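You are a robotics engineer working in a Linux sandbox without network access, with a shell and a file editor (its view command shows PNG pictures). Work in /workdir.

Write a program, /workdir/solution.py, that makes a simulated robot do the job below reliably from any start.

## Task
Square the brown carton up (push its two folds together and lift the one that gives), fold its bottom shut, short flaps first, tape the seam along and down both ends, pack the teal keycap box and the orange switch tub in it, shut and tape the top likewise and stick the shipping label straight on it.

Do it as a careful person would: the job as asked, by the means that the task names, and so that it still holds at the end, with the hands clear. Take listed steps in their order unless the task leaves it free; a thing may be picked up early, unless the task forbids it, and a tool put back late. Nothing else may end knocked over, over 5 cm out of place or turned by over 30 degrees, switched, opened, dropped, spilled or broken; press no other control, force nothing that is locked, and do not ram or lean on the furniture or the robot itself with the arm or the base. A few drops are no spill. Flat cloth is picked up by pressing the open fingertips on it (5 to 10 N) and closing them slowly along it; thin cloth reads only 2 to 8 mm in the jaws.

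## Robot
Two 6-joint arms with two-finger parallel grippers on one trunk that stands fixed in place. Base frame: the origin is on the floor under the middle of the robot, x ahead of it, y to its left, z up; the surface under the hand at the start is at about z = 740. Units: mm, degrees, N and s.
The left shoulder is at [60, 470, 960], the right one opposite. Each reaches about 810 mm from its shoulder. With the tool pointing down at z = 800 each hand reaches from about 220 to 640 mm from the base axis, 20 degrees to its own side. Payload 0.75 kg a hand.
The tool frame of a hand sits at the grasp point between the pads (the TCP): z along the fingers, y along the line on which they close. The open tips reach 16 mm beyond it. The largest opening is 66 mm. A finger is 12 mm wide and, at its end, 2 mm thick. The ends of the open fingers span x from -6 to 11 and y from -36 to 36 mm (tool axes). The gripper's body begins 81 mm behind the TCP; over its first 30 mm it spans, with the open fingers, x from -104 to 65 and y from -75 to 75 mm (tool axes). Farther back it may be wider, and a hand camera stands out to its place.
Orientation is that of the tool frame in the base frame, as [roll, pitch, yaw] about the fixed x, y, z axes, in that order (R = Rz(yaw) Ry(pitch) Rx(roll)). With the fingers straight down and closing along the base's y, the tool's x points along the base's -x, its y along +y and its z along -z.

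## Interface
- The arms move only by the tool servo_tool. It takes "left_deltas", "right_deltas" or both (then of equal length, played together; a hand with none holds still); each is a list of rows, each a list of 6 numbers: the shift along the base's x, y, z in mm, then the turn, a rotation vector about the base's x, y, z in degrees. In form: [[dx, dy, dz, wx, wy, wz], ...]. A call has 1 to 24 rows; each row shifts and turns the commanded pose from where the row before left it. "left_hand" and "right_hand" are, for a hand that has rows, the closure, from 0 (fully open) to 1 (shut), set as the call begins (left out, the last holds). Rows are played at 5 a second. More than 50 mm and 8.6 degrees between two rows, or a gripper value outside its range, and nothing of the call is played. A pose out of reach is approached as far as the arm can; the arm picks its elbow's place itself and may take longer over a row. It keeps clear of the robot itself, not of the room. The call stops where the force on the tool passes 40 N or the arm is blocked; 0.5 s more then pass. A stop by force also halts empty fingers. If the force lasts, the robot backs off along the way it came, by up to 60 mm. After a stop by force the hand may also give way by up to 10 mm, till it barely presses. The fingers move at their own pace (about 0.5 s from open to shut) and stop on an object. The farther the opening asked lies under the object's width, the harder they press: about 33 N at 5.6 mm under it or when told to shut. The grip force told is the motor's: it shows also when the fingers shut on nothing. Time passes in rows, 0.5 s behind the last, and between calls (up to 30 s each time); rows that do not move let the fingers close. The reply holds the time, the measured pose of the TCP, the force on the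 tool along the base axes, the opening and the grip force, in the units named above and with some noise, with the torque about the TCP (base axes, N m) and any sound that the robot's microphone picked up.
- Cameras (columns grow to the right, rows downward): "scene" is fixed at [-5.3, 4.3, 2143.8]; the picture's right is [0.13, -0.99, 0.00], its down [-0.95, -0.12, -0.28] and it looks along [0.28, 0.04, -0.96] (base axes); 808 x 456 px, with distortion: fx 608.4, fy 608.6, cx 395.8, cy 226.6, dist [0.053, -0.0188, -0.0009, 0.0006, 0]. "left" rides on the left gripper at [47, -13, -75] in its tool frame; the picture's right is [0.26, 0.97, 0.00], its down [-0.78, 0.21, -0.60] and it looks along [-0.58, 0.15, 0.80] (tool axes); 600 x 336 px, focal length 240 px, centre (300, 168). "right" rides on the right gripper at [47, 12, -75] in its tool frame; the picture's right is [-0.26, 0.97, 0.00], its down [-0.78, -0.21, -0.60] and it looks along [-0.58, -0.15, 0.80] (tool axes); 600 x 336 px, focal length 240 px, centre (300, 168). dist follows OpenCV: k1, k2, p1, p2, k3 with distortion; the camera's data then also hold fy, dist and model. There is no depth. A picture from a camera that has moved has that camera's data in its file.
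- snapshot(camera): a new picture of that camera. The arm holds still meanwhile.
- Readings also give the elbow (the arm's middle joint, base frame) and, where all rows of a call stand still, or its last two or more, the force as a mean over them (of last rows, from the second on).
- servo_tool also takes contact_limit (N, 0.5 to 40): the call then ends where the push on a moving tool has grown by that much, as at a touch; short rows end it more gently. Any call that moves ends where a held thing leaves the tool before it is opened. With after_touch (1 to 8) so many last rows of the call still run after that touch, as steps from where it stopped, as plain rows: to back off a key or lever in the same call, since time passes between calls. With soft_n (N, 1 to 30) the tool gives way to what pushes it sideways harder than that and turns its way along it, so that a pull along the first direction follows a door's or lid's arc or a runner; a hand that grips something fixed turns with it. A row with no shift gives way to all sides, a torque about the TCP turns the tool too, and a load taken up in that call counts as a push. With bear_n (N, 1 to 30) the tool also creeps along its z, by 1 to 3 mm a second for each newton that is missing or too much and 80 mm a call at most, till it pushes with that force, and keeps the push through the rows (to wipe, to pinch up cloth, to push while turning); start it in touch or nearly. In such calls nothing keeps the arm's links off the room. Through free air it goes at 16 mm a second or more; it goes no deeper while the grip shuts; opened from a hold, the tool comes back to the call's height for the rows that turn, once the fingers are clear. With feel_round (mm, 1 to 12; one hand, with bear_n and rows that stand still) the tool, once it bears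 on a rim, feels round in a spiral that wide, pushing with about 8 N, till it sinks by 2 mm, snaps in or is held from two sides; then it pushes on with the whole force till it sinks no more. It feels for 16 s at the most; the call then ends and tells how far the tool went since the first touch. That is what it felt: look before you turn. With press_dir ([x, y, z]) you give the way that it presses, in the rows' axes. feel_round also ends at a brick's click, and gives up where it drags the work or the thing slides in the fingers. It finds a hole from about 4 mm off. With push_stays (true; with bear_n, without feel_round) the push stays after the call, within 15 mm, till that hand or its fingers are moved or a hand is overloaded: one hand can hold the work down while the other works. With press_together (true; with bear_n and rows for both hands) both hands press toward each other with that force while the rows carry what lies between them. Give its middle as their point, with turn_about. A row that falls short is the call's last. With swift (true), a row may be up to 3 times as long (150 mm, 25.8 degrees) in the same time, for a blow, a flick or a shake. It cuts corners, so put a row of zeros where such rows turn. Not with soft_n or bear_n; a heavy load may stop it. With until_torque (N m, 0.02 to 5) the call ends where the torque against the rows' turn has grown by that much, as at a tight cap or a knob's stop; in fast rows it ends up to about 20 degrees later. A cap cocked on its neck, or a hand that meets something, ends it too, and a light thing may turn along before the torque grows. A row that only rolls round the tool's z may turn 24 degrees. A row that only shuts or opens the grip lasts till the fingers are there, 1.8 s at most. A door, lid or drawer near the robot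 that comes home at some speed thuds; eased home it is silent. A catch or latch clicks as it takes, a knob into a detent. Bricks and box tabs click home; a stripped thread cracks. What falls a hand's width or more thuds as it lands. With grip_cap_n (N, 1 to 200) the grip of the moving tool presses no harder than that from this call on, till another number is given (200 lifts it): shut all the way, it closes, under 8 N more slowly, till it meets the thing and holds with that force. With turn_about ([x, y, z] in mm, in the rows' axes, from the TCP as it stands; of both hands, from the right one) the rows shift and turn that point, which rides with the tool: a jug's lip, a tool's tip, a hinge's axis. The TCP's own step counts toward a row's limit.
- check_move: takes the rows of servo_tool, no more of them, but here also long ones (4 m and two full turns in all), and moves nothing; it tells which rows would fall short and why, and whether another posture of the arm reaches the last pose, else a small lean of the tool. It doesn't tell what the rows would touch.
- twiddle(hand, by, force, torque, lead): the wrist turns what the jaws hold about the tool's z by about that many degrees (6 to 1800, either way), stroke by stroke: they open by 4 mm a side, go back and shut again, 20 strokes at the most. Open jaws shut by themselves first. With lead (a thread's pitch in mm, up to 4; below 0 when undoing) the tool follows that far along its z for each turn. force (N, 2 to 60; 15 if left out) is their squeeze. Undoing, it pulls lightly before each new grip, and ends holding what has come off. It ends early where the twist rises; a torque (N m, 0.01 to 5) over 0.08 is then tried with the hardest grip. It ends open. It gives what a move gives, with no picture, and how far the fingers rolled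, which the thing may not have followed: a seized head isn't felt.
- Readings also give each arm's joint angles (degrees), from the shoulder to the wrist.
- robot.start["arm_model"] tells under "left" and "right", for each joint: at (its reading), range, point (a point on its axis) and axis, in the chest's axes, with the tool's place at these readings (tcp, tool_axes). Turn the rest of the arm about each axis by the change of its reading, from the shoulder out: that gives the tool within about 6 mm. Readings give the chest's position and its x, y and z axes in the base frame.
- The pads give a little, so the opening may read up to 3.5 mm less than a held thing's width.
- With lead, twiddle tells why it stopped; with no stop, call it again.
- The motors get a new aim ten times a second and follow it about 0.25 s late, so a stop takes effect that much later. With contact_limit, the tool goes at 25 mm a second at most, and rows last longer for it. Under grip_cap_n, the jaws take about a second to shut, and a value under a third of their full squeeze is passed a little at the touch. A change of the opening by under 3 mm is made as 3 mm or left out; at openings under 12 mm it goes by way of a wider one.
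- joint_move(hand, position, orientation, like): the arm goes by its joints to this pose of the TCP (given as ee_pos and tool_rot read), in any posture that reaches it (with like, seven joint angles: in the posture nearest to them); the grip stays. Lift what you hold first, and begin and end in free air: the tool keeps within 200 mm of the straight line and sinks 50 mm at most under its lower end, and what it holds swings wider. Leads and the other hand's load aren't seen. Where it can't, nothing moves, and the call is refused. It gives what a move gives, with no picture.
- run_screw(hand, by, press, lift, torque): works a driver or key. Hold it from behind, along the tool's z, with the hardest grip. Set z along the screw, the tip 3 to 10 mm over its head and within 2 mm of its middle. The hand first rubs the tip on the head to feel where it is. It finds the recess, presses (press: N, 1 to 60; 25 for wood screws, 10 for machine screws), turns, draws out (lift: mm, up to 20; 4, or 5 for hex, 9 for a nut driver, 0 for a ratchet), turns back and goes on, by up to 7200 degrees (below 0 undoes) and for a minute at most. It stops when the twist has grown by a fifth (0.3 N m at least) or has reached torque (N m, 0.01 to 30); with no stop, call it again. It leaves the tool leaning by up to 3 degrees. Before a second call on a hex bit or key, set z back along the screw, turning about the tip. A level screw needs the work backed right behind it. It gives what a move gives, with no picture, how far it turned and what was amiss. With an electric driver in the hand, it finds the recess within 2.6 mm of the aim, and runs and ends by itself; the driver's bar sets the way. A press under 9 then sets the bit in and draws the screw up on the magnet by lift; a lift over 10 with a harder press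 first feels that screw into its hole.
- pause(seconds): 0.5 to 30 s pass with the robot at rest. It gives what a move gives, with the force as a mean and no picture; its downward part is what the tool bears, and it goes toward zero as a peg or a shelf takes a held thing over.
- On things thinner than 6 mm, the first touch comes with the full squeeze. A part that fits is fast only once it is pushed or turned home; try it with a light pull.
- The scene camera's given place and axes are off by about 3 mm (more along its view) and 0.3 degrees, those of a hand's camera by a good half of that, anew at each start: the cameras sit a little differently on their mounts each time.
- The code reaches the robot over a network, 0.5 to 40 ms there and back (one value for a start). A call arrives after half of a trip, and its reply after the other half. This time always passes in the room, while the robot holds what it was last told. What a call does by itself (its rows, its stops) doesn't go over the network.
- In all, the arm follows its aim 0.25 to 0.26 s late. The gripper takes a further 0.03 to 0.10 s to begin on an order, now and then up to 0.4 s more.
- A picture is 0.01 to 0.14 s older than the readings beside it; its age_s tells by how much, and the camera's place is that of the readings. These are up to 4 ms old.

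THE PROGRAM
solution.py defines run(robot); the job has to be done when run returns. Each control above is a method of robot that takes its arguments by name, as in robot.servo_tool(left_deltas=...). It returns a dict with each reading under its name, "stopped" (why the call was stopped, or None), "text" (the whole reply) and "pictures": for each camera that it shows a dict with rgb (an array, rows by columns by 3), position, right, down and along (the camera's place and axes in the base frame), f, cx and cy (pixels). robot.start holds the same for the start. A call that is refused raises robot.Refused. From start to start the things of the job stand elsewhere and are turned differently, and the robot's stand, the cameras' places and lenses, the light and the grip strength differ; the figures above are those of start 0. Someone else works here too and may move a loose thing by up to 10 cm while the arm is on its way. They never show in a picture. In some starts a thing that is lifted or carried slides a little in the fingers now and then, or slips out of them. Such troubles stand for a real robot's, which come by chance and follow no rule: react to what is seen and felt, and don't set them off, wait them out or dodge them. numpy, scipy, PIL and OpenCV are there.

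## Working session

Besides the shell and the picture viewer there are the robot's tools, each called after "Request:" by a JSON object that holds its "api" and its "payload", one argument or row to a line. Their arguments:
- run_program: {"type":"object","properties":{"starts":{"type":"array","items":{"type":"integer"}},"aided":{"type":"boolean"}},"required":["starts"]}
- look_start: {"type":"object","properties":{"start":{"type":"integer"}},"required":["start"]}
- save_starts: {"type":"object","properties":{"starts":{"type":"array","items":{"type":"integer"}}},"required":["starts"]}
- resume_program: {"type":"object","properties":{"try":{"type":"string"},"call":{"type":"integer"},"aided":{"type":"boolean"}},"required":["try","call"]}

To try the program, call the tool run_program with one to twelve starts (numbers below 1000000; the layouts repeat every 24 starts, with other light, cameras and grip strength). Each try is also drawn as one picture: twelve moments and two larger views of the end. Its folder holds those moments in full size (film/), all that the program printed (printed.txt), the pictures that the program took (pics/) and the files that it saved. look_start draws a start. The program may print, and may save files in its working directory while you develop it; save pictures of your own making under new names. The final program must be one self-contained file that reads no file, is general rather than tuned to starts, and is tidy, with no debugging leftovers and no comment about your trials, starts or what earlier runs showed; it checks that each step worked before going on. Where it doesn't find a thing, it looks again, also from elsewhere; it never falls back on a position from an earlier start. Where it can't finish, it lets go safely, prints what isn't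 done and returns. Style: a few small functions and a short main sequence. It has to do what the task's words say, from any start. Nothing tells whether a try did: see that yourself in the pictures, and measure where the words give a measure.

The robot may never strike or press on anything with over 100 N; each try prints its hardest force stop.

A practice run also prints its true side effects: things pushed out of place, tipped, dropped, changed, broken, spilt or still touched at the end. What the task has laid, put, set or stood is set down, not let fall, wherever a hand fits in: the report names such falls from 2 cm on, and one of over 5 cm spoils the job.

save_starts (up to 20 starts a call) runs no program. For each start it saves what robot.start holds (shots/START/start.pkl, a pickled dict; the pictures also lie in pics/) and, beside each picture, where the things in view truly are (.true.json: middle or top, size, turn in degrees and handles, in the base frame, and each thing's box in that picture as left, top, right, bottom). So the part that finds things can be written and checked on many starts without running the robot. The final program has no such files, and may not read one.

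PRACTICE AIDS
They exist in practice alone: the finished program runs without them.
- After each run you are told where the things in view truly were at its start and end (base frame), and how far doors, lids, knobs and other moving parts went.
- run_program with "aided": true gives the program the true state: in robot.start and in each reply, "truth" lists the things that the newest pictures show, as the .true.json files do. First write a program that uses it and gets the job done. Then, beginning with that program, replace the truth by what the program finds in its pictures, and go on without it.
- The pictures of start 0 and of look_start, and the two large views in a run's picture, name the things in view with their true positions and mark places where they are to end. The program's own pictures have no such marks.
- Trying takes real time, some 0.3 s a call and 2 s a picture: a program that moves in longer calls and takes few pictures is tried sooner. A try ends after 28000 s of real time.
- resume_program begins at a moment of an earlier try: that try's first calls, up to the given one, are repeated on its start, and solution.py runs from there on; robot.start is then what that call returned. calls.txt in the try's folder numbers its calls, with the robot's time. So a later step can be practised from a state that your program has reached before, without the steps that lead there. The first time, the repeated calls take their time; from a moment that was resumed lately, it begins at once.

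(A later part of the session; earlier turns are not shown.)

```bash
cd /workdir; wc -l s2/*.py; cat mk.sh; cat s2/f_job.py
```

```text
   177 s2/a_geom.py
   182 s2/b_arm.py
   156 s2/c_plan.py
   183 s2/d_cam.py
   382 s2/e_see.py
   773 s2/f_job.py
   583 s2/g_tape.py
    41 s2/h_main.py
   140 s2/z_dev.py
  2617 total
#!/bin/bash
# mk.sh [last step | experiment file] : build a development solution.py
cd /workdir; cat s2/[a-z]_*.py > solution.py
case "$1" in [0-9]*) echo "LAST = $1" >> solution.py;; ?*) cat "$1" >> solution.py;; esac; python3 -c "import solution"


# ---------------------------------------------------------------- helpers of the steps

def hand(point, along, closing, tip=TIP):
    return tip_at(vec(*point), aim(along, closing), tip)


def pushing(frame, T, *force):
    """A goal from a pose and a force that are both given in a frame."""
    return frame @ T, frame[:3, :3] @ vec(*force)


def together(goals):
    """Paths for some arms, from a list of their joint goals."""
    return {arm: [goal[arm] for goal in goals] for arm in goals[0]}


def poses_of(goals):
    return {arm: goal[0] for arm, goal in goals.items()}


def draw_back(rig, arm, attempt):
    """Move a hand clear, in another direction at each attempt. Returns whether it came away."""
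    start, back = origin(arm.pose), UP if len(arm.held) else -arm.pose[:3, 2]
    apart = unit((start - origin(rig.other(arm).pose)) * (1, 1, 0))
    ways = unit(np.array([back, UP + back, UP, UP + apart, shoulder(arm.side) + 400 * UP - start]))
    away = [T for T in shifted(arm.pose, 90 * ways) if arm.room(arm.joints(T)) > 2] or [arm.target]
    with contextlib.suppress(Failed):
        rig.move({arm: away[attempt % len(away)]}, step=12)
    return norm(origin(arm.pose) - start) > 50


def withdraw(rig):
    """Let go of whatever the hands pinch or press, and draw them back. What they carry is lifted."""
    for arm in rig.arms:
        if arm.opening > 1.5 and not len(arm.held):
            with contextlib.suppress(Failed):
                rig.grip({arm: min(arm.opening + 35, OPEN)})
    waiting = rig.arms
    for attempt in range(6):
        waiting = [arm for arm in waiting if not draw_back(rig, arm, attempt)]


def persist(rig, step, tries=5, look=True):
    """Do a step; where it goes wrong, draw back, look at the carton and do it anew."""
    for attempt in range(1, tries + 1):
        try:
            if look and attempt > 1 and rig.carton and FLAT not in rig.places:
                observe(rig, skew=12)
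            return step(rig)
        except Failed as trouble:
            trouble_note(step, trouble)  # DEV
            withdraw(rig)
            if attempt == tries:
                raise
            print(f"{trouble}: trying again")


def reaching(rig, arm, choices, **details):
    """A need for site_scores: an arm has to reach one of some lists of poses, which are given in the site's frame."""
    return lambda sites: margins(rig, arm, sites[:, None, None] @ choices, **details)


def site_scores(sites, needs, cost):
    """For some frames, how well the worst need is met there. A need gives the margins of its choices at each frame."""
    score = 10 - cost
    for need in needs:
        hopeful = np.flatnonzero(score > -50)
        for some in np.split(hopeful, range(40, len(hopeful), 40)):
            score[some] = np.minimum(score[some], need(sites[some]).max(1) - cost[some])
    site_note(sites, score, needs)  # DEV
    return score


def better_site(rig, scores_at, here, *ranges, tolerance=5):
    """The best of all sites in some ranges of x, y and yaw; None if the present place is about as good."""
    sites = np.r_[[here], level(*combinations(*ranges))]
    scores = scores_at(rig, sites)
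    return sites[scores.argmax()] if scores[0] < scores.max() - tolerance else None


def remoteness(sites, x, y, yaw, per_degree):
    return norm(vec(origin(sites)[:, 0] - x, origin(sites)[:, 1] - y, per_degree * wrap(yaw_of(sites) - yaw))) / 25


def footprint_gaps(rig, frames, half_length, half_width, but=(), height=30):
    """How far a rectangle keeps from everything but the table's top, at each of some frames."""
    outline = dashed(rectangle(-half_length, half_length, -half_width, half_width, height))[::2, 0]
    return distances(apply(frames, outline), surroundings(rig, but)[1:]).min(-1)


# ---------------------------------------------------------------- carrying the keycap box and the tub

ASIDE = -235  # things to the right of this are out of the carton's way
HOVER = pose((40, 0, -125))  # from a grasp to where the hand's camera shows all of the thing
WIDTHS = {KEYCAPS: 48, TOPPLED_KEYCAPS: 31, TUB: 51, TOPPLED_TUB: 51, GUN: 22, ON_EDGE: 34, OVERTURNED: 22}
GRASPS = {name: [tip_at(vec(x, 0, z), rot_z(turn) @ rot_y(180 + tilt))
                 for x in places for turn in (0, 180) for tilt in (-32, -20, -10, 0, 10, 20, 32)]
          for name, places, z in ((KEYCAPS, range(-45, 46, 15), 15), (TOPPLED_KEYCAPS, range(-45, 46, 15), 25), (TOPPLED_TUB, [0], 11))}
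GRASPS[TUB] = [pose((0, 0, 50), rot_z(turn) @ rot_y(180 + tilt)) for turn in range(0, 360, 30) for tilt in (-20, -10, 0, 10)]
SHAPES = {KEYCAPS: [(x, 0, 16, 26) for x in (-45, -15, 15, 45)], TOPPLED_KEYCAPS: [(x, 0, 25, 26) for x in (-45, -15, 15, 45)],
          TUB: [(0, 0, 20, 30), (0, 0, 42, 30)], TOPPLED_TUB: [(-11, 0, 27, 30), (11, 0, 27, 30)]}


def in_tool(grasp, spheres):
    return np.c_[apply(inverse(grasp), np.array(spheres)[:, :3]), np.array(spheres)[:, 3]]


def still_there(rig, arm, name):
    at = origin(rig.places[name])
    found = find(rig, [View(rig, arm)], name, at[:2] - 100, at[:2] + 100, at[2])
    log('still', name, None if found is None else norm(origin(found) - at).round())  # DEV
    return found is not None and norm(origin(found) - at) < 15


def approach(rig, arm, name, plan, opening=OPEN):
    """Come close over a thing, and see on the way that it lies where the plan has it.

    plan makes a list of poses that begins with the grasp."""
    for attempt in range(5):
        expected = rig.places[name]
        pick, *rest = plan(expected)
        found = locate(rig, name, views_from(rig, {arm: pick @ HOVER}))
        turn = wrap(yaw_of(found) - yaw_of(expected), {GUN: 360, TUB: 1e-3}.get(name, 180))
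        rig.places[name] = found = pose(origin(found), rot_z(yaw_of(expected) + turn))
        if norm(origin(found) - origin(expected)) < 15 and abs(turn) < 10 and norm(origin(arm.pose) - origin(pick)) < 150:
            pick = found @ inverse(expected) @ pick
            rig.move({arm: raised(pick, 45)}, grips={arm: opening}, grip_cap_n=200)
            rig.settle(arm)
            if attempt > 1 or still_there(rig, arm, name):
                return pick, *rest
    raise Failed(f"the {name} does not stay in one place")


def check_grip(arm, name):
    if abs(arm.opening - WIDTHS[name]) > 6:
        arm.hold()
        raise Failed(f"the {name} is not in the fingers")


def take_hold(rig, arm, name, pick):
    rig.move({arm: pick}, step=10)
    if origin(arm.pose)[2] > origin(pick)[2] + 8:
        raise Failed(f"a finger came down on the {name}")
    rig.grip({arm: 0})
    check_grip(arm, name)


def let_go(rig, arm, opening, up=100):
    arm.hold()
    rig.grip({arm: opening})
    rig.move({arm: raised(arm.target, up)}, step=15, grip_cap_n=200)


def unload(rig):
    """Lower whatever the hands still hold until it rests on something, and let go of it."""
    for arm in rig.arms:
        if len(arm.held):
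            lowest = (apply(arm.pose, arm.held[:, :3])[:, 2] - arm.held[:, 3]).min()
            with contextlib.suppress(Failed):
                rig.move({arm: raised(arm.pose, TABLE - lowest)}, step=5, contact_limit=18)
            let_go(rig, arm, OPEN)


def hover_over_carton(rig, T):
    """Bring the right hand's load to a pose over the carton and see whether that is still there. Returns how it was moved."""
    start = rig.carton.frame
    for _ in range(3):
        moved = rig.carton.frame @ inverse(start)
        travel(rig, {rig.right: moved @ T})
        found = rig.carton.sought(views_of_carton(rig))
        if not found or norm(difference(rig.carton.frame, found.frame)) < 8:
            return moved
        rig.carton = found
    raise Failed("the carton does not stay in one place")


def set_down(rig, arm, name, put, entry, spare):
    rig.settle(arm)
    rig.follow({arm: [raised(put, 45), raised(put, 22)]}, step=15)
    rig.settle(arm)
    check_grip(arm, name)
    rig.move({arm: put}, step=6)
    let_go(rig, arm, min(WIDTHS[name] + spare, OPEN), 45)
    rig.move({arm: shifted(put, entry)}, step=15)


def picking_margins(rig, arm, name, place):
    picks = place @ np.array(GRASPS[name])
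    return margins(rig, arm, np.stack([picks, raised(picks, 30), picks @ HOVER], 1), [rig.carton.blocks() if rig.carton else []], OPEN, [name])


def carry(rig, arm, name, goals, entry=60 * UP, spare=15):
    """Pick a thing up and set it down at the best of some poses, to which it comes from a given offset."""
    around, grasps = rig.carton.blocks() if rig.carton else [], np.array(GRASPS[name])
    puts = np.array(goals) @ grasps[:, None]
    scores = margins(rig, arm, np.stack([puts, raised(puts, 45), shifted(puts, entry)], 2), [around] * 3, WIDTHS[name] + spare, [name])

    def plan(place):
        best = pick_best(arm, np.minimum(picking_margins(rig, arm, name, place), scores.max(1)) - norm(origin(grasps)[:, :2]) / 8)
        return place @ grasps[best], puts[best, scores[best].argmax()]

    try:
        pick, put = approach(rig, arm, name, plan)
    finally:
        place = rig.places.pop(name)
    grasp = inverse(place) @ pick
    take_hold(rig, arm, name, pick)
    arm.hold(in_tool(grasp, SHAPES[name]))
    try:
        rig.move({arm: raised(pick, 50)}, step=15)
        if rig.carton:
            put = hover_over_carton(rig, shifted(put, entry)) @ put
        else:
            travel(rig, {arm: shifted(put, entry)})
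        set_down(rig, arm, name, put, entry, spare)
    except Failed:
        if len(arm.held):
            withdraw(rig)
            with contextlib.suppress(Failed):
                travel(rig, {arm: raised(pick, 60)})
                set_down(rig, arm, name, pick, 60 * UP, spare)
            unload(rig)
        raise
    rig.places[name] = put @ inverse(grasp)


def free_spots(rig, name, xs, ys, wish, arms):
    """Poses for a thing near a wished place, on the bare table or on the flat carton, within reach of some arms."""
    spots = level(*combinations(xs, ys, range(0, 180, 30)))
    half = vec(*THINGS[name].boxes[0][1][:2])
    things = [block(T, (-75, -65, -9), (100, 65, 9)) for T in rig.places.values()]
    clutter = rig.clutter[(distances(rig.clutter, things) > 0) & (rig.clutter[:, 1] < ys[-1] + 120)][::3]
    bare = (np.abs(apply(inverse(spots), clutter)[..., :2]) - half).max(-1).min(-1)
    on_flat = (np.abs(apply(inverse(rig.places.get(FLAT, np.eye(4))), origin(spots))[:, :2]) < (175, 115) - half[0]).all(1)
    gap = np.where(on_flat, np.minimum(footprint_gaps(rig, spots, *half, [name, FLAT]), 55), footprint_gaps(rig, spots, *half, [name]))
    stretch = sum(np.maximum(norm((origin(spots) - shoulder(arm.side))[:, :2]) - 570, 0) for arm in arms)
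    best = (np.minimum(np.minimum(bare, 25), gap - 45) - norm(origin(spots)[:, :2] - wish) / 8 - stretch).argmax()
    return [spots[best] @ pose((0, 0, 9 * on_flat[best]), rot_z(turn)) for turn in range(0, 360, 45 if name == TUB else 180)]


def set_aside(rig, name):
    """Move a thing to the right of where the carton is handled, by way of the left hand if need be."""
    left, right = (picking_margins(rig, arm, name, rig.places[name]).max() for arm in rig.arms)
    if right < min(3, left - 6):
        spots = free_spots(rig, name, np.arange(rig.edge + 40, 520, 20), range(-140, 100, 20), (380, -20), rig.arms)
        carry(rig, rig.left, name, spots)
        park(rig, rig.left)
    wish = rig.edge + (130 if name in WAYS_TO_LIE[KEYCAPS] else 260), -330
    carry(rig, rig.right, name, free_spots(rig, name, np.arange(rig.edge + 40, 620, 20), range(-440, ASIDE, 20), wish, [rig.right]))


# ---------------------------------------------------------------- squaring the carton up

PAD = vec(2.5, -33, 16)  # the end of one finger of the open hand
FRONT_WALL = pose((-75, 0, 0))  # the middle of the wall that stays on the table, in the flat carton's frame
CLAMP_SPINS = vec(0, 180, -30, 30, 150, 210)


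def fold_poses(gap, heights=(3, 6), angle=0):
    """The left hand as a stop at one fold and a right finger at the other, which is lifted by an angle."""
    late, tilt, radius = max(0, angle - 30) / 60, 25 + angle / 4, gap + np.interp(angle, (9, 16, 45, 90), (149, 147, 145, 146))
    return (hand((-107 - gap, 0, heights[0]), (sin(tilt), 0, -cos(tilt)), (-1, 0, 0)),
            hand((105 + radius * cos(angle), 0, radius * sin(angle) + heights[1] * (1 - late)),
                 (-sin(20 - 13 * late), .55 * late, -cos(20 - 13 * late)), (-1, 0, 0), PAD))


def wedge_pose(angle):
    """The left hand as it bends a short bottom flap into the lying carton."""
    way = 5 + angle / 2.8
    return hand((-105 + 52 * sin(angle) - 7 * cos(angle), -45 - 52 * cos(angle) - 7 * sin(angle), 45),
                (cos(way) * sin(60), sin(way) * sin(60), -cos(60)), (-1, 0, 0))


def clamp_pose(side, gap, spin, lying=False):
    """An open hand against a short wall, in a frame in the middle of the carton, which leans to the right as it lies."""
    tilt = 10 * (lying and side > 0)
    return hand((-side * (105 + gap), 0, 0), (side * cos(tilt), 0, -sin(tilt)), rot_x(spin) @ UP)


def standing_way(wall, skew=10):
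    """Frames of the carton's middle from lying to standing."""
    lying = wall @ pose((90 * sin(skew), -10, 92))
    standing = shifted(lying, (10, 0, 39)) @ pose(axes=rot_x(-90))
    return [lying, *(raised(lying, 120) @ pose(axes=rot_x(-15 * k)) for k in range(7)), raised(standing, 15), raised(standing, -2)]


def clamp_choices(side, way):
    stations = (1, 45), (0, 45), (0, 0), (3, 0), (5, 0), (-1, 0), (-1, 40), (-3, 50)
    return np.array([[way[i] @ clamp_pose(side, gap, spin, i == 0) for i, gap in stations] for spin in CLAMP_SPINS])


def sidestep(sites):
    """How far the carton is slid to the right while its walls rise, so that the right hand still reaches them."""
    return np.clip(origin(sites)[..., 1] - 90, 0, 90)


def squaring_scores(rig, sites):
    def need(arm, choices, opening, share=1):
        at = reaching(rig, arm, np.array(choices), opening=opening, but=[FLAT])
        return lambda sites: at(sites @ pose(vec(share * sidestep(sites), 0, 0)))

    needs = [need(rig.left, [FRONT_WALL @ [wedge_pose(0), wedge_pose(115)]], 0),
             need(rig.right, [FRONT_WALL @ [fold_poses(0, angle=90)[1]]], OPEN)]
    needs += [need(arm, [[FRONT_WALL @ T]], OPEN * (arm is rig.right), 0) for arm, T in zip(rig.arms, fold_poses(16, (12, 12)))]
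    needs += [need(arm, clamp_choices(arm.side, standing_way(FRONT_WALL)), OPEN) for arm in rig.arms]
    cramped = np.maximum(15 - np.minimum(footprint_gaps(rig, sites, 181, 120, [FLAT]), origin(sites)[:, 0] - rig.edge - 90), 0)
< truncated lines 324-466 >
...)})
    rig.move({left: wall @ shifted(wedge_pose(0), (-30, 0, 40))}, by_joints=True)
    rig.move({left: wall @ shifted(wedge_pose(0), (-12, 0, 0))})
    rig.follow({left: [pushing(wall, wedge_pose(angle), *vec(cos(angle), sin(angle), 0) * min(3, angle / 10))
                       for angle in range(0, 116, 23)]}, step=10, batch=3)
    rig.follow({left: [wall @ T for T in (*map(wedge_pose, (85, 55, 20)), shifted(wedge_pose(0), (-30, 0, 40)))]}, step=15)
    rig.move({right: shifted(right.pose, wall[:3, :3] @ (10, 0, 20))}, step=8)
    rig.move({right: shifted(right.pose, wall[:3, :3] @ (40, 0, 50))})


def square_up(rig):
    rig.carton = None
    wall = push_folds(rig)
    wedge_open(rig, wall)
    rig.carton = LyingCarton(wall, UPSIDE_DOWN, 6, (50, 0, 0, 0))
    observe(rig, skew=15)
    del rig.places[FLAT]


def stand_up(rig):
    """Take the lying carton between both hands and stand it bottom up."""
    carton = rig.carton
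    if not isinstance(carton, LyingCarton):
        return
    lying, *_, standing = way = standing_way(raised(carton.frame, -carton.top), carton.skew)
    spins = {arm: CLAMP_SPINS[best_of(rig, arm, clamp_choices(arm.side, way), (), OPEN, cost=6 * np.abs(sin(CLAMP_SPINS)))]
             for arm in rig.arms}

    def both(frame, gap, push=0):
        return {arm: pushing(frame, clamp_pose(arm.side, gap, spins[arm], frame is lying), arm.side * push, 0, 0) for arm in rig.arms}

    travel(rig, poses_of(both(way[1], 45)), OPEN)
    rig.move(both(lying, 45))
    rig.follow(together([both(lying, 0), both(lying, 0, 9)]), step=8)
    rig.carton = Carton(standing @ pose((0, 0, -17), rot_x(90) @ rot_z(180)), UPSIDE_DOWN, carton.skew, carton.flaps)
    rig.follow(together([both(frame, 0, 9) for frame in way[1:-1]]), step=15, turn=6, batch=12)
    rig.follow(together([both(standing, 0, 9), both(raised(standing, 2), 6)]), step=5)
    rig.follow(together([both(raised(standing, 5), 40), both(way[-3], 50)]), step=15)
    try:
        observe(rig, skew=15)
    except Failed:
        rig.carton = carton
        raise


# ---------------------------------------------------------------- moving the standing carton

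def crampedness(rig, sites, half_length=109):
    return np.maximum(25 - np.minimum(footprint_gaps(rig, sites, half_length, 79), origin(sites)[:, 0] - rig.edge - 65), 0)


def swivel(rig, way):
    """Draw the open carton along a way by a long flap."""
    arm, carton = rig.left, rig.carton
    which = RIGHT if carton.flaps[LEFT] > 25 else LEFT
    flap = inverse(carton.frame) @ carton.flap(which, carton.flaps[which])
    pinches = [flap @ pose((0, 0, FLAP - 35), rot_x(tilt) @ aim(-UP, (spin, 0, 0))) for spin in (1, -1) for tilt in (-20, 0, 20)]
    choices = [[way[0] @ pinch @ pose((0, 0, -70)), *(way @ pinch), way[-1] @ pinch @ pose((0, 0, -70))] for pinch in pinches]
    above, *path, away = best_poses(rig, arm, choices, (), 40)
    travel(rig, {arm: above}, 40)
    rig.move({arm: path[0]}, step=15)
    rig.grip({arm: 0})
    rig.follow({arm: path[1:]}, step=12)
    rig.grip({arm: 30})
    rig.move({arm: away})


def corner_pose(side, end, turn, spin, tilt, gap=0, up=0):
    """An open hand astride one of the carton's upright edges, in the frame of the top."""
    inward = bearing(-end * side, -side)
    between = vec(109 * end * side, 79 * side, up - 30) + rot_z(inward - end * turn) @ (33, 0, 0)
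    facing = rot_z(inward + end * turn)
    return tip_at(between - facing @ (4 + gap, 0, 0), facing @ rot_y(180 - tilt) @ rot_z(spin))


def slide_shut(rig, way):
    """Slide the shut carton along a way, with two opposite corners in the open hands."""
    stations = (0, 24, 80), (0, 24), (0,), (len(way) // 2,), (-1,), (-1, 24), (-1, 24, 80)

    def best_hold(arm, end):
        holds = list(itertools.product([end], (19, 8, 26), (0, 180), (35, 45, 55)))
        choices = np.array([[way[i] @ corner_pose(arm.side, *hold, *off) for i, *off in stations] for hold in holds])
        scores = margins(rig, arm, choices, (), OPEN) - np.abs(np.array(holds)[:, 1] - 19) / 3
        return scores.max(), holds[scores.argmax()]

    best = max(({arm: best_hold(arm, end) for arm in rig.arms} for end in (1, -1)), key=lambda pair: min(pair.values()))

    def both(frame, *off, push=0):
        poses = {arm: frame @ corner_pose(arm.side, *hold, *off) for arm, (_, hold) in best.items()}
        return {arm: (T, push * unit(origin(poses[rig.other(arm)]) - origin(T))) for arm, T in poses.items()}

    travel(rig, poses_of(both(way[0], 24, 80)), OPEN)
    rig.follow(together([both(way[0], 24), both(way[0], 10)]), step=15)
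    rig.follow(together([both(frame, push=2.5) for frame in way]), step=8, turn=3, batch=12)
    rig.follow(together([both(way[-1], 24), both(way[-1], 24, 80)]), step=12)


def bring(rig, move, scores_at, yaws):
    """Move the carton until it stands about as well as it can."""
    for attempt in range(5):
        carton = rig.carton
        site = better_site(rig, scores_at, raised(carton.frame, -carton.top), np.arange(max(rig.edge + 100, 320), 440, 12),
                           range(-40, 180, 15), yaws, tolerance=5 + 2 * attempt)
        if site is None:
            return
        move(rig, stepped(carton.frame, difference(carton.frame, raised(site, carton.top)) * np.linspace(0, 1, 6)[:, None]))
        rig.carton = Carton(site, carton.top, carton.skew, carton.flaps)
        observe(rig, skew=abs(carton.skew) + 5)
    raise Failed("the carton does not go where it is needed")


# ---------------------------------------------------------------- folding the flaps

LED = 49  # the angle to which the right long flap is led over the short ones


def sprung(angle):
    """The angle to which a flap springs back from an angle that it was creased to."""
    return np.sign(angle) * np.clip(0.6 * abs(angle) - 7, 0, 70)


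def push_along(rig, paths):
    """Lead hands along their paths a little at a time, and give up where they are held back."""
    for first in range(0, len(next(iter(paths.values()))), 2):
        rig.follow({arm: path[first:first + 2] for arm, path in paths.items()}, step=10)
        if max(norm(origin(arm.pose) - origin(arm.target)) for arm in paths) > 24:
            raise Failed("a flap is stuck")


class Stroke:
    """A plan for a fingertip that pushes a flap to an angle.

    holds are choices for the hand's pose about that fingertip, and force is the push on the flap, outward."""
    opening = 0

    def __init__(self, rig, arm, flap, end, holds, force, obstacles):
        self.arm, self.carton, self.flap, self.holds, self.force = arm, rig.carton, flap, holds, force
        self.begin, self.end = min(rig.carton.flaps[flap], 50), end
        choices = [self.spot(angle) for angle in np.linspace(self.begin, end, 4)] + [self.start(), self.release()[-1]]
        self.holds = holds[best_of(rig, arm, np.stack(choices, 1), [obstacles] * 5, self.opening)]

    def spot(self, angle, off=0, up=0):
        point = self.touch(angle) - (off * np.sign(self.force), 0, 0)
        return shifted(self.holds, apply(self.carton.flap(self.flap, angle), point) + up * UP)

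    def start(self):
        return self.spot(self.begin, 20, 50)

    def bend(self):
        return [(self.spot(angle), self.carton.flap(self.flap, angle)[:3, 0] * self.force * min(1, i / 2))
                for i, angle in enumerate(np.linspace(self.begin, self.end, 10))]

    def release(self):
        angles = np.linspace(self.end, sprung(self.end), 4)[1:]
        return [self.spot(angle, 6 if self.end > 100 else 20) for angle in angles] + [self.spot(angles[-1], 20, 50)]


class Tucking(Stroke):
    """Folds a short flap into the carton."""

    def __init__(self, rig, arm, flap):
        super().__init__(rig, arm, flap, 110, tip_at(0, leaning(10, 20, 28, 36)), -4, own_half(rig.carton, flap))

    def touch(self, angle):
        return vec(4 + max(0, 45 - angle) / 5, 0, 57)


class Wedging(Stroke):
    """Folds the far short flap in between the long walls, which keeps them square, with the inner finger of the open hand.

    The outer finger ends behind the wall, as a stop against the other hand's push."""
    opening = OPEN

    def __init__(self, rig):
        super().__init__(rig, rig.left, FAR, 110, straddles(rig.carton, FAR, (5, 12, 20), range(-20, 21, 5)), -4, own_half(rig.carton, FAR))

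    def touch(self, angle):
        return vec(2 + max(0, 30 - angle) / 4, 0, 57 / sin(max(angle, 90)))


class Spreading(Stroke):
    """Bends a long flap outward."""

    def __init__(self, rig, arm, flap):
        super().__init__(rig, arm, flap, -85, tip_at(0, leaning(10, 20, 28)), 4, own_half(rig.carton, flap))

    def touch(self, angle):
        return vec(-4, 0, 56)


class Shutting(Stroke):
    """Folds a long flap in with the inner finger of the open hand. The outer one ends beside the wall, as a stop."""
    opening = OPEN

    def __init__(self, rig, arm, end):
        flap = LEFT if arm is rig.left else RIGHT
        super().__init__(rig, arm, flap, end, straddles(rig.carton, flap, [20], range(-30, 31, 10)), -5, arm_blocks(rig.other(arm)))

    def touch(self, angle):
        return vec(3 + max(0, -angle) / 3, -30 * self.arm.side, 56)


def own_half(carton, flap):
    """What a hand at a flap has to keep clear of: the neighbouring walls and flaps, and the other hand's half of the carton."""
    return carton.blocks(range(1 - flap % 2, 8, 2)) + [block(carton.flap(flap, 0), (-400, -180, 0), ((-107, -68)[flap % 2], 180, 400))]


def straddles(carton, flap, tilts, leans):
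    """Poses of an open hand about its inner fingertip, with the outer one lower and beyond the hinge of a flap."""
    return np.array([tip_at(0, carton.flap(flap, 0)[:3, :3] @ rot_y(tilt) @ aim(-UP, (spin, 0, 0)) @ rot_y(lean), PAD * (1, spin, 1))
                     for spin in (1, -1) for tilt in tilts for lean in leans])


def push_flaps(rig, strokes, in_turn=False):
    """Push flaps, each with its hand, and let them spring back."""
    travel(rig, {stroke.arm: stroke.start() for stroke in strokes}, {stroke.arm: stroke.opening for stroke in strokes})
    rig.move({stroke.arm: stroke.spot(stroke.begin, 18) for stroke in strokes})
    for group in [[stroke] for stroke in strokes] if in_turn else [strokes]:
        push_along(rig, {stroke.arm: stroke.bend() for stroke in group})
    let_spring(rig, strokes)


def let_spring(rig, strokes):
    rig.wait()
    rig.follow({stroke.arm: stroke.release() for stroke in strokes}, step=14)
    for stroke in strokes:
        rig.carton.flaps[stroke.flap] = sprung(stroke.end)


def pinch_pose(carton, angle, spin, back=0, inward=0):
    """The right hand round the near end of the right long flap."""
    return carton.flap(RIGHT, angle) @ hand((-inward, -56 - back * sin(50), 10 + back * cos(50)), (0, sin(50), -cos(50)), (spin, 0, 0))


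def pinch_choices(carton):
    return np.array([[pinch_pose(carton, angle, spin, back) for angle, back in ((-10, 0), (LED, 0), (LED, 100))] for spin in (1, -1)])


def lead_long_flap(rig, spin):
    """The short flaps stand up enough to block the long ones: hold them down and lead the right long flap over them."""
    (left, right), carton = rig.arms, rig.carton
    first = np.clip(carton.flaps[RIGHT], -15, 20)

    def on_short(axes, angle, off=4, up=0):
        return tip_at(apply(carton.flap(FAR, angle), (off, 8, 50)) + (up - 2) * UP, axes)

    leaned = Carton(carton.frame, carton.top, carton.skew, (90, carton.flaps[LEFT], 90, LED))
    axes = best_axes(rig, left, lambda axes: [on_short(axes, 95), on_short(axes, 50, 15, 50)],
                     [leaned.blocks((1, 5, 7)) + hand_blocks(pinch_pose(carton, LED, spin))], (10, 20, 28))
    above = pinch_pose(carton, first, spin, inward=5)
    travel(rig, {left: on_short(axes, 50, 15, 50), right: raised(above, 90)}, {left: 0, right: 56})
    rig.settle(right)
    push_along(rig, {left: [on_short(axes, 50, 15), on_short(axes, 75), (on_short(axes, 97), -1.5 * UP)],
                     right: [raised(above, 45), raised(above, 18), pinch_pose(carton, first, spin)]})
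    rig.move({right: (pinch_pose(carton, 22, spin), -5 * UP)})
    rig.grip({right: 0})
    if right.opening < 1.5:
        raise Failed("the long flap is not between the fingers")
    rig.follow({right: [(pinch_pose(carton, angle, spin), -down * UP) for angle, down in ((31, 6), (40, 4), (LED, 0))]}, step=10, turn=4, batch=3)
    rig.move({left: on_short(axes, 90, up=100)})
    carton.flaps[[FAR, NEAR, RIGHT]] = 88, 88, LED


def press_flat(rig, arm):
    """Press the long flap on a hand's side flat and keep it so. Returns the stroke."""
    stroke = Shutting(rig, arm, 97)
    travel(rig, {arm: stroke.start()}, OPEN)
    rig.move({arm: stroke.spot(stroke.begin, 18)})
    push_along(rig, {arm: stroke.bend()})
    rig.carton.flaps[stroke.flap] = 90
    return stroke


def crease_long_flaps(rig):
    """Press the long flaps flat in turn, while the other hand holds the short flaps down and the carton in place."""
    (left, right), carton = rig.arms, rig.carton
    if carton.flaps[[LEFT, RIGHT]].max() > 33:
        strokes = [press_flat(rig, arm) for arm in rig.arms[::1 if carton.flaps[LEFT] > carton.flaps[RIGHT] else -1]]
    else:
        spin = (1, -1)[best_of(rig, right, pinch_choices(carton))]
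        lead_long_flap(rig, spin)
        strokes = [press_flat(rig, left)]
        rig.move({right: pinch_pose(carton, LED - 8, spin, inward=-9)}, step=3, grips={right: 38})
        rig.move({right: pinch_pose(carton, LED - 8, spin, 100, -9)}, step=12)
        carton.flaps[RIGHT] = sprung(LED)
        strokes.append(press_flat(rig, right))
    let_spring(rig, strokes)
    carton.flaps[[FAR, NEAR]] = 88


def tuck_short_flaps(rig):
    for _ in range(4):
        angles = rig.carton.flaps
        if angles[[FAR, NEAR]].min() > 52 and abs(rig.carton.skew) < 9:
            return
        slack = rig.carton.top == UPSIDE_DOWN
        push_flaps(rig, [Wedging(rig) if slack else Tucking(rig, rig.left, FAR), Tucking(rig, rig.right, NEAR)], in_turn=slack)
        observe(rig, skew=15)
    raise Failed("the short flaps do not stay folded")


def fold_long_flaps(rig):
    """Crease both long flaps so that they lean far over the short ones."""
    for _ in range(6):
        angles = rig.carton.flaps[[LEFT, RIGHT]]
        if angles.min() > 35:
            return
        bring_to_folding(rig)
        if angles.min() < -18:
            push_flaps(rig, [Shutting(rig, arm, 8) for arm in rig.arms])
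        else:
            crease_long_flaps(rig)
        observe(rig)
    raise Failed("the long flaps do not fold over the short ones")


def folding_scores(rig, sites):
    needs = [reaching(rig, rig.right, raised(pinch_choices(Carton(np.eye(4), rig.carton.top)), -TABLE))]
    return site_scores(sites, needs, crampedness(rig, sites) + remoteness(sites, 380, 45, 26, 12))


def bring_to_folding(rig):
    bring(rig, swivel, folding_scores, range(18, 35, 4))
```

```bash
cd /workdir; sed -n 320,470p s2/f_job.py
```

```text
def pressable(rig, arm, points, spare):
    """Which points on the flat carton a hand can press on, clear of the things and of the robot itself."""
    cells = grid((0, -400), (900, 800), TABLE + 9, 10)
    gap = gaps(arm, joints(arm.side, press_pose(arm, cells)), hand_spheres(arm, 0), surroundings(rig, [FLAT])[1:])
    column, row = np.int32(np.rint((points - cells[0, 0]) / 10)).T[:2]
    return ((gap[row.clip(0, 119), column.clip(0, 89)].T > 2 + spare) & (points[..., 0] > max(rig.edge + 8, 280) + spare)
            & (np.abs(norm((points - shoulder(arm.side))[..., :2]) - 475) < 230 - spare))


def press_pairs(rig, frames, spare=0):
    """For poses of the flat carton: with which pairs of points under the left and right hands it can be turned."""
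    points = np.float32(apply(frames, PRESS_POINTS))
    left, right = (pressable(rig, arm, points, spare) for arm in rig.arms)
    return (left[..., :, None] & right[..., None, :] & (points[..., :, None, 1] - points[..., None, :, 1] > 120 + spare)
            & (norm(PRESS_POINTS[:, None] - PRESS_POINTS) > 230))


def sliding_way(rig, start, goal):
    """Poses through which the flat carton can slide to a goal without touching anything."""
    start, goal = (np.r_[origin(T)[:2], yaw_of(T)] for T in (start, goal))
    start[2] = goal[2] + wrap(start[2] - goal[2])
    states = vec(*np.meshgrid(goal[0] + 15 * np.arange(-6, 20), goal[1] + 15 * np.arange(-14, 26),
                              np.linspace(goal[2], start[2], int(abs(start[2] - goal[2]) / 9) + 2), indexing="ij"))
    frames, moves = level(*np.moveaxis(states, -1, 0)), list(itertools.product((-1, 0, 1), repeat=3))
    clear = np.minimum(footprint_gaps(rig, frames, 181, 120, [FLAT]), states[..., 0] - rig.edge - 50)
    pairs = np.packbits(press_pairs(rig, frames, 12).reshape(*clear.shape, -1), -1)
    tolls = [(1 + np.maximum(20 - clear, 0) ** 2 / 30) * (norm(move) or 1e6)
             + 500 * abs(move[2]) * ~(pairs & np.roll(pairs, np.negative(move), (0, 1, 2))).any(-1) for move in moves]
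    rest = np.full(clear.shape, 1e9)
    rest[6, 14, 0] = 0
    for _ in range(70):
        around = np.lib.stride_tricks.sliding_window_view(np.pad(rest, 1, constant_values=1e9), clear.shape)
        ahead = around.reshape(-1, *clear.shape) + tolls
        rest = np.minimum(rest, ahead.min(0))
    cells = [np.unravel_index(norm((states - start) * (1, 1, 100)).argmin(), clear.shape)]
    while rest[cells[-1]] and len(cells) < 70:
        cells.append(tuple(np.add(cells[-1], moves[ahead[(slice(None), *cells[-1])].argmin()])))
    log('slide clearance', min(clear[cell] for cell in cells).round(), len(cells), round(rest[cells[0]]), *[np.int32(states[cell]) for cell in cells[::5]])  # DEV
    return level(*np.array([start] + [states[cell] for cell in cells[1:] or cells]).T)


def drag(rig, paths):
    """Press on something with the shut fingertips and lead them along their paths."""
    travel(rig, {arm: raised(path[0], 70) for arm, path in paths.items()}, 0)
    rig.move({arm: raised(path[0], 14) for arm, path in paths.items()}, step=12)
    rig.move({arm: (path[0], -8 * UP) for arm, path in paths.items()}, step=7)
    rig.follow({arm: [(b, 3 * unit(origin(b) - origin(a) + 1e-6) - 8 * UP) for a, b in zip(path, path[1:])]
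                for arm, path in paths.items()}, step=14, batch=12)
    rig.follow({arm: [(path[-1], -8 * UP), raised(path[-1], 15), raised(path[-1], 70)] for arm, path in paths.items()}, step=15)


def slide_flat(rig, way):
    """Slide the flat carton along the first stretch of a way: with two fingertips, or straight with one."""
    lengths = np.cumprod(press_pairs(rig, way), 0).sum(0)
    apart = norm(PRESS_POINTS[:, None] - PRESS_POINTS)
    pair = np.unravel_index((lengths * (apart + 200)).argmax(), lengths.shape)
    straight = np.sum(np.abs(yaw_of(way) - yaw_of(way[0])) < 0.01)
    if max(lengths[pair], straight) < 2:
        raise Failed("the flat carton cannot be turned where it lies")
    if lengths[pair] >= straight:
        points = {arm: apply(way[:lengths[pair]], PRESS_POINTS[i]) for arm, i in zip(rig.arms, pair)}
    else:
        points = {rig.left: apply(way[:straight], (15, 0, 9))}
    drag(rig, {arm: press_pose(arm, along) for arm, along in points.items()})
    rig.places[FLAT] = way[len(points[rig.left]) - 1]


def place_flat(rig):
    """Bring the flat carton to where both hands can square it up."""
    for _ in range(10):
        park(rig, rig.right)
        place = locate(rig, FLAT, views_from(rig, {rig.left: vantage(rig, rig.left, origin(rig.places[FLAT]), 400, (10, 25))}))
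        site = better_site(rig, squaring_scores, place, np.arange(rig.edge + 105, 470, 15), range(40, 260, 15), (-92, -100, -108, -116))
        if site is None:
            return place
        slide_flat(rig, sliding_way(rig, place, site))
    raise Failed("the flat carton does not slide to a free place")


def push_folds(rig):
    """Push the two folds together and lift the one that gives until the walls stand. Returns the lower wall's frame."""
    site = place_flat(rig)

    def wall(angle):
        return site @ FRONT_WALL @ pose((np.interp(angle, (28, 90), (0, sidestep(site))), 0, 0))

    def both(gap, heights, push=0, angle=0, down=0):
        return {arm: pushing(wall(angle), T, arm.side * push, 0, -down) for arm, T in zip(rig.arms, fold_poses(gap, heights, angle))}

    def tips():
        return np.array([apply(rig.left.pose, TIP), apply(rig.right.pose, PAD)])

    def span():
        return norm(np.subtract(*tips()))

    travel(rig, poses_of(both(16, (70, 70))), {rig.left: 0, rig.right: OPEN})
    rig.move(both(16, (10, 10)))
    rig.move(both(16, (-6, -6), down=3), step=5)
    wanted = tips()[:, 2] + (3.5, 6)
    heights = wanted - TABLE
    for _ in range(8):
        rig.move(both(14, heights + 10))
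        for goals in (both(6, heights), both(0, heights, 3), both(0, heights, 21)):
            rig.move(goals, step=4)
            miss = wanted - tips()[:, 2]
            log('fold miss', miss, 'span', round(span(), 1))  # DEV
            if span() < 345:
                rig.move(both(14, heights + 2), step=8)
                raise Failed("the fingers slid over the folds")
            if np.abs(miss).max() > 2.2:
                heights = heights + miss
                break
        else:
            before = span()
            rig.move(both(0, heights, 21, 9), step=5, batch=1)
            rig.follow(together([both(0, heights, 17, 16), both(0, heights, 10, 28)]), step=10, batch=1)
            log('gain', round(before - span(), 1))  # DEV
            if 5 < before - span() < 25:
                rig.follow(together([both(0, heights, push, angle) for push, angle in ((5, 45), (3, 60), (2, 75), (2, 90))]), step=8)
                return wall(90)
            rig.move(both(0, heights, 5), step=10)
        rig.move(both(14, heights + 2), step=6)
    raise Failed("no fold of the flat carton gives")


def wedge_open(rig, wall):
    """While the right finger holds the walls up, bend a short flap in so that they stay so."""
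    left, right = rig.arms
    rig.move({right: pushing(wall, fold_poses(-6, (0, 0), 90)[1], -2, 0, -24)}, step=6)
    rig.move({left: wall @ shifted(fold_poses(0, angle=90)[0], (-35, 0, 67))})
    rig.move({left: wall @ shifted(wedge_pose(0), (-30, 0, 40))}, by_joints=True)
    rig.move({left: wall @ shifted(wedge_pose(0), (-12, 0, 0))})
    rig.follow({left: [pushing(wall, wedge_pose(angle), *vec(cos(angle), sin(angle), 0) * min(3, angle / 10))
                       for angle in range(0, 116, 23)]}, step=10, batch=3)
    rig.follow({left: [wall @ T for T in (*map(wedge_pose, (85, 55, 20)), shifted(wedge_pose(0), (-30, 0, 40)))]}, step=15)
    rig.move({right: shifted(right.pose, wall[:3, :3] @ (10, 0, 20))}, step=8)
    rig.move({right: shifted(right.pose, wall[:3, :3] @ (40, 0, 50))})


def square_up(rig):
    rig.carton = None
    wall = push_folds(rig)
    wedge_open(rig, wall)
    rig.carton = LyingCarton(wall, UPSIDE_DOWN, 6, (50, 0, 0, 0))
    observe(rig, skew=15)
    del rig.places[FLAT]


def stand_up(rig):
```

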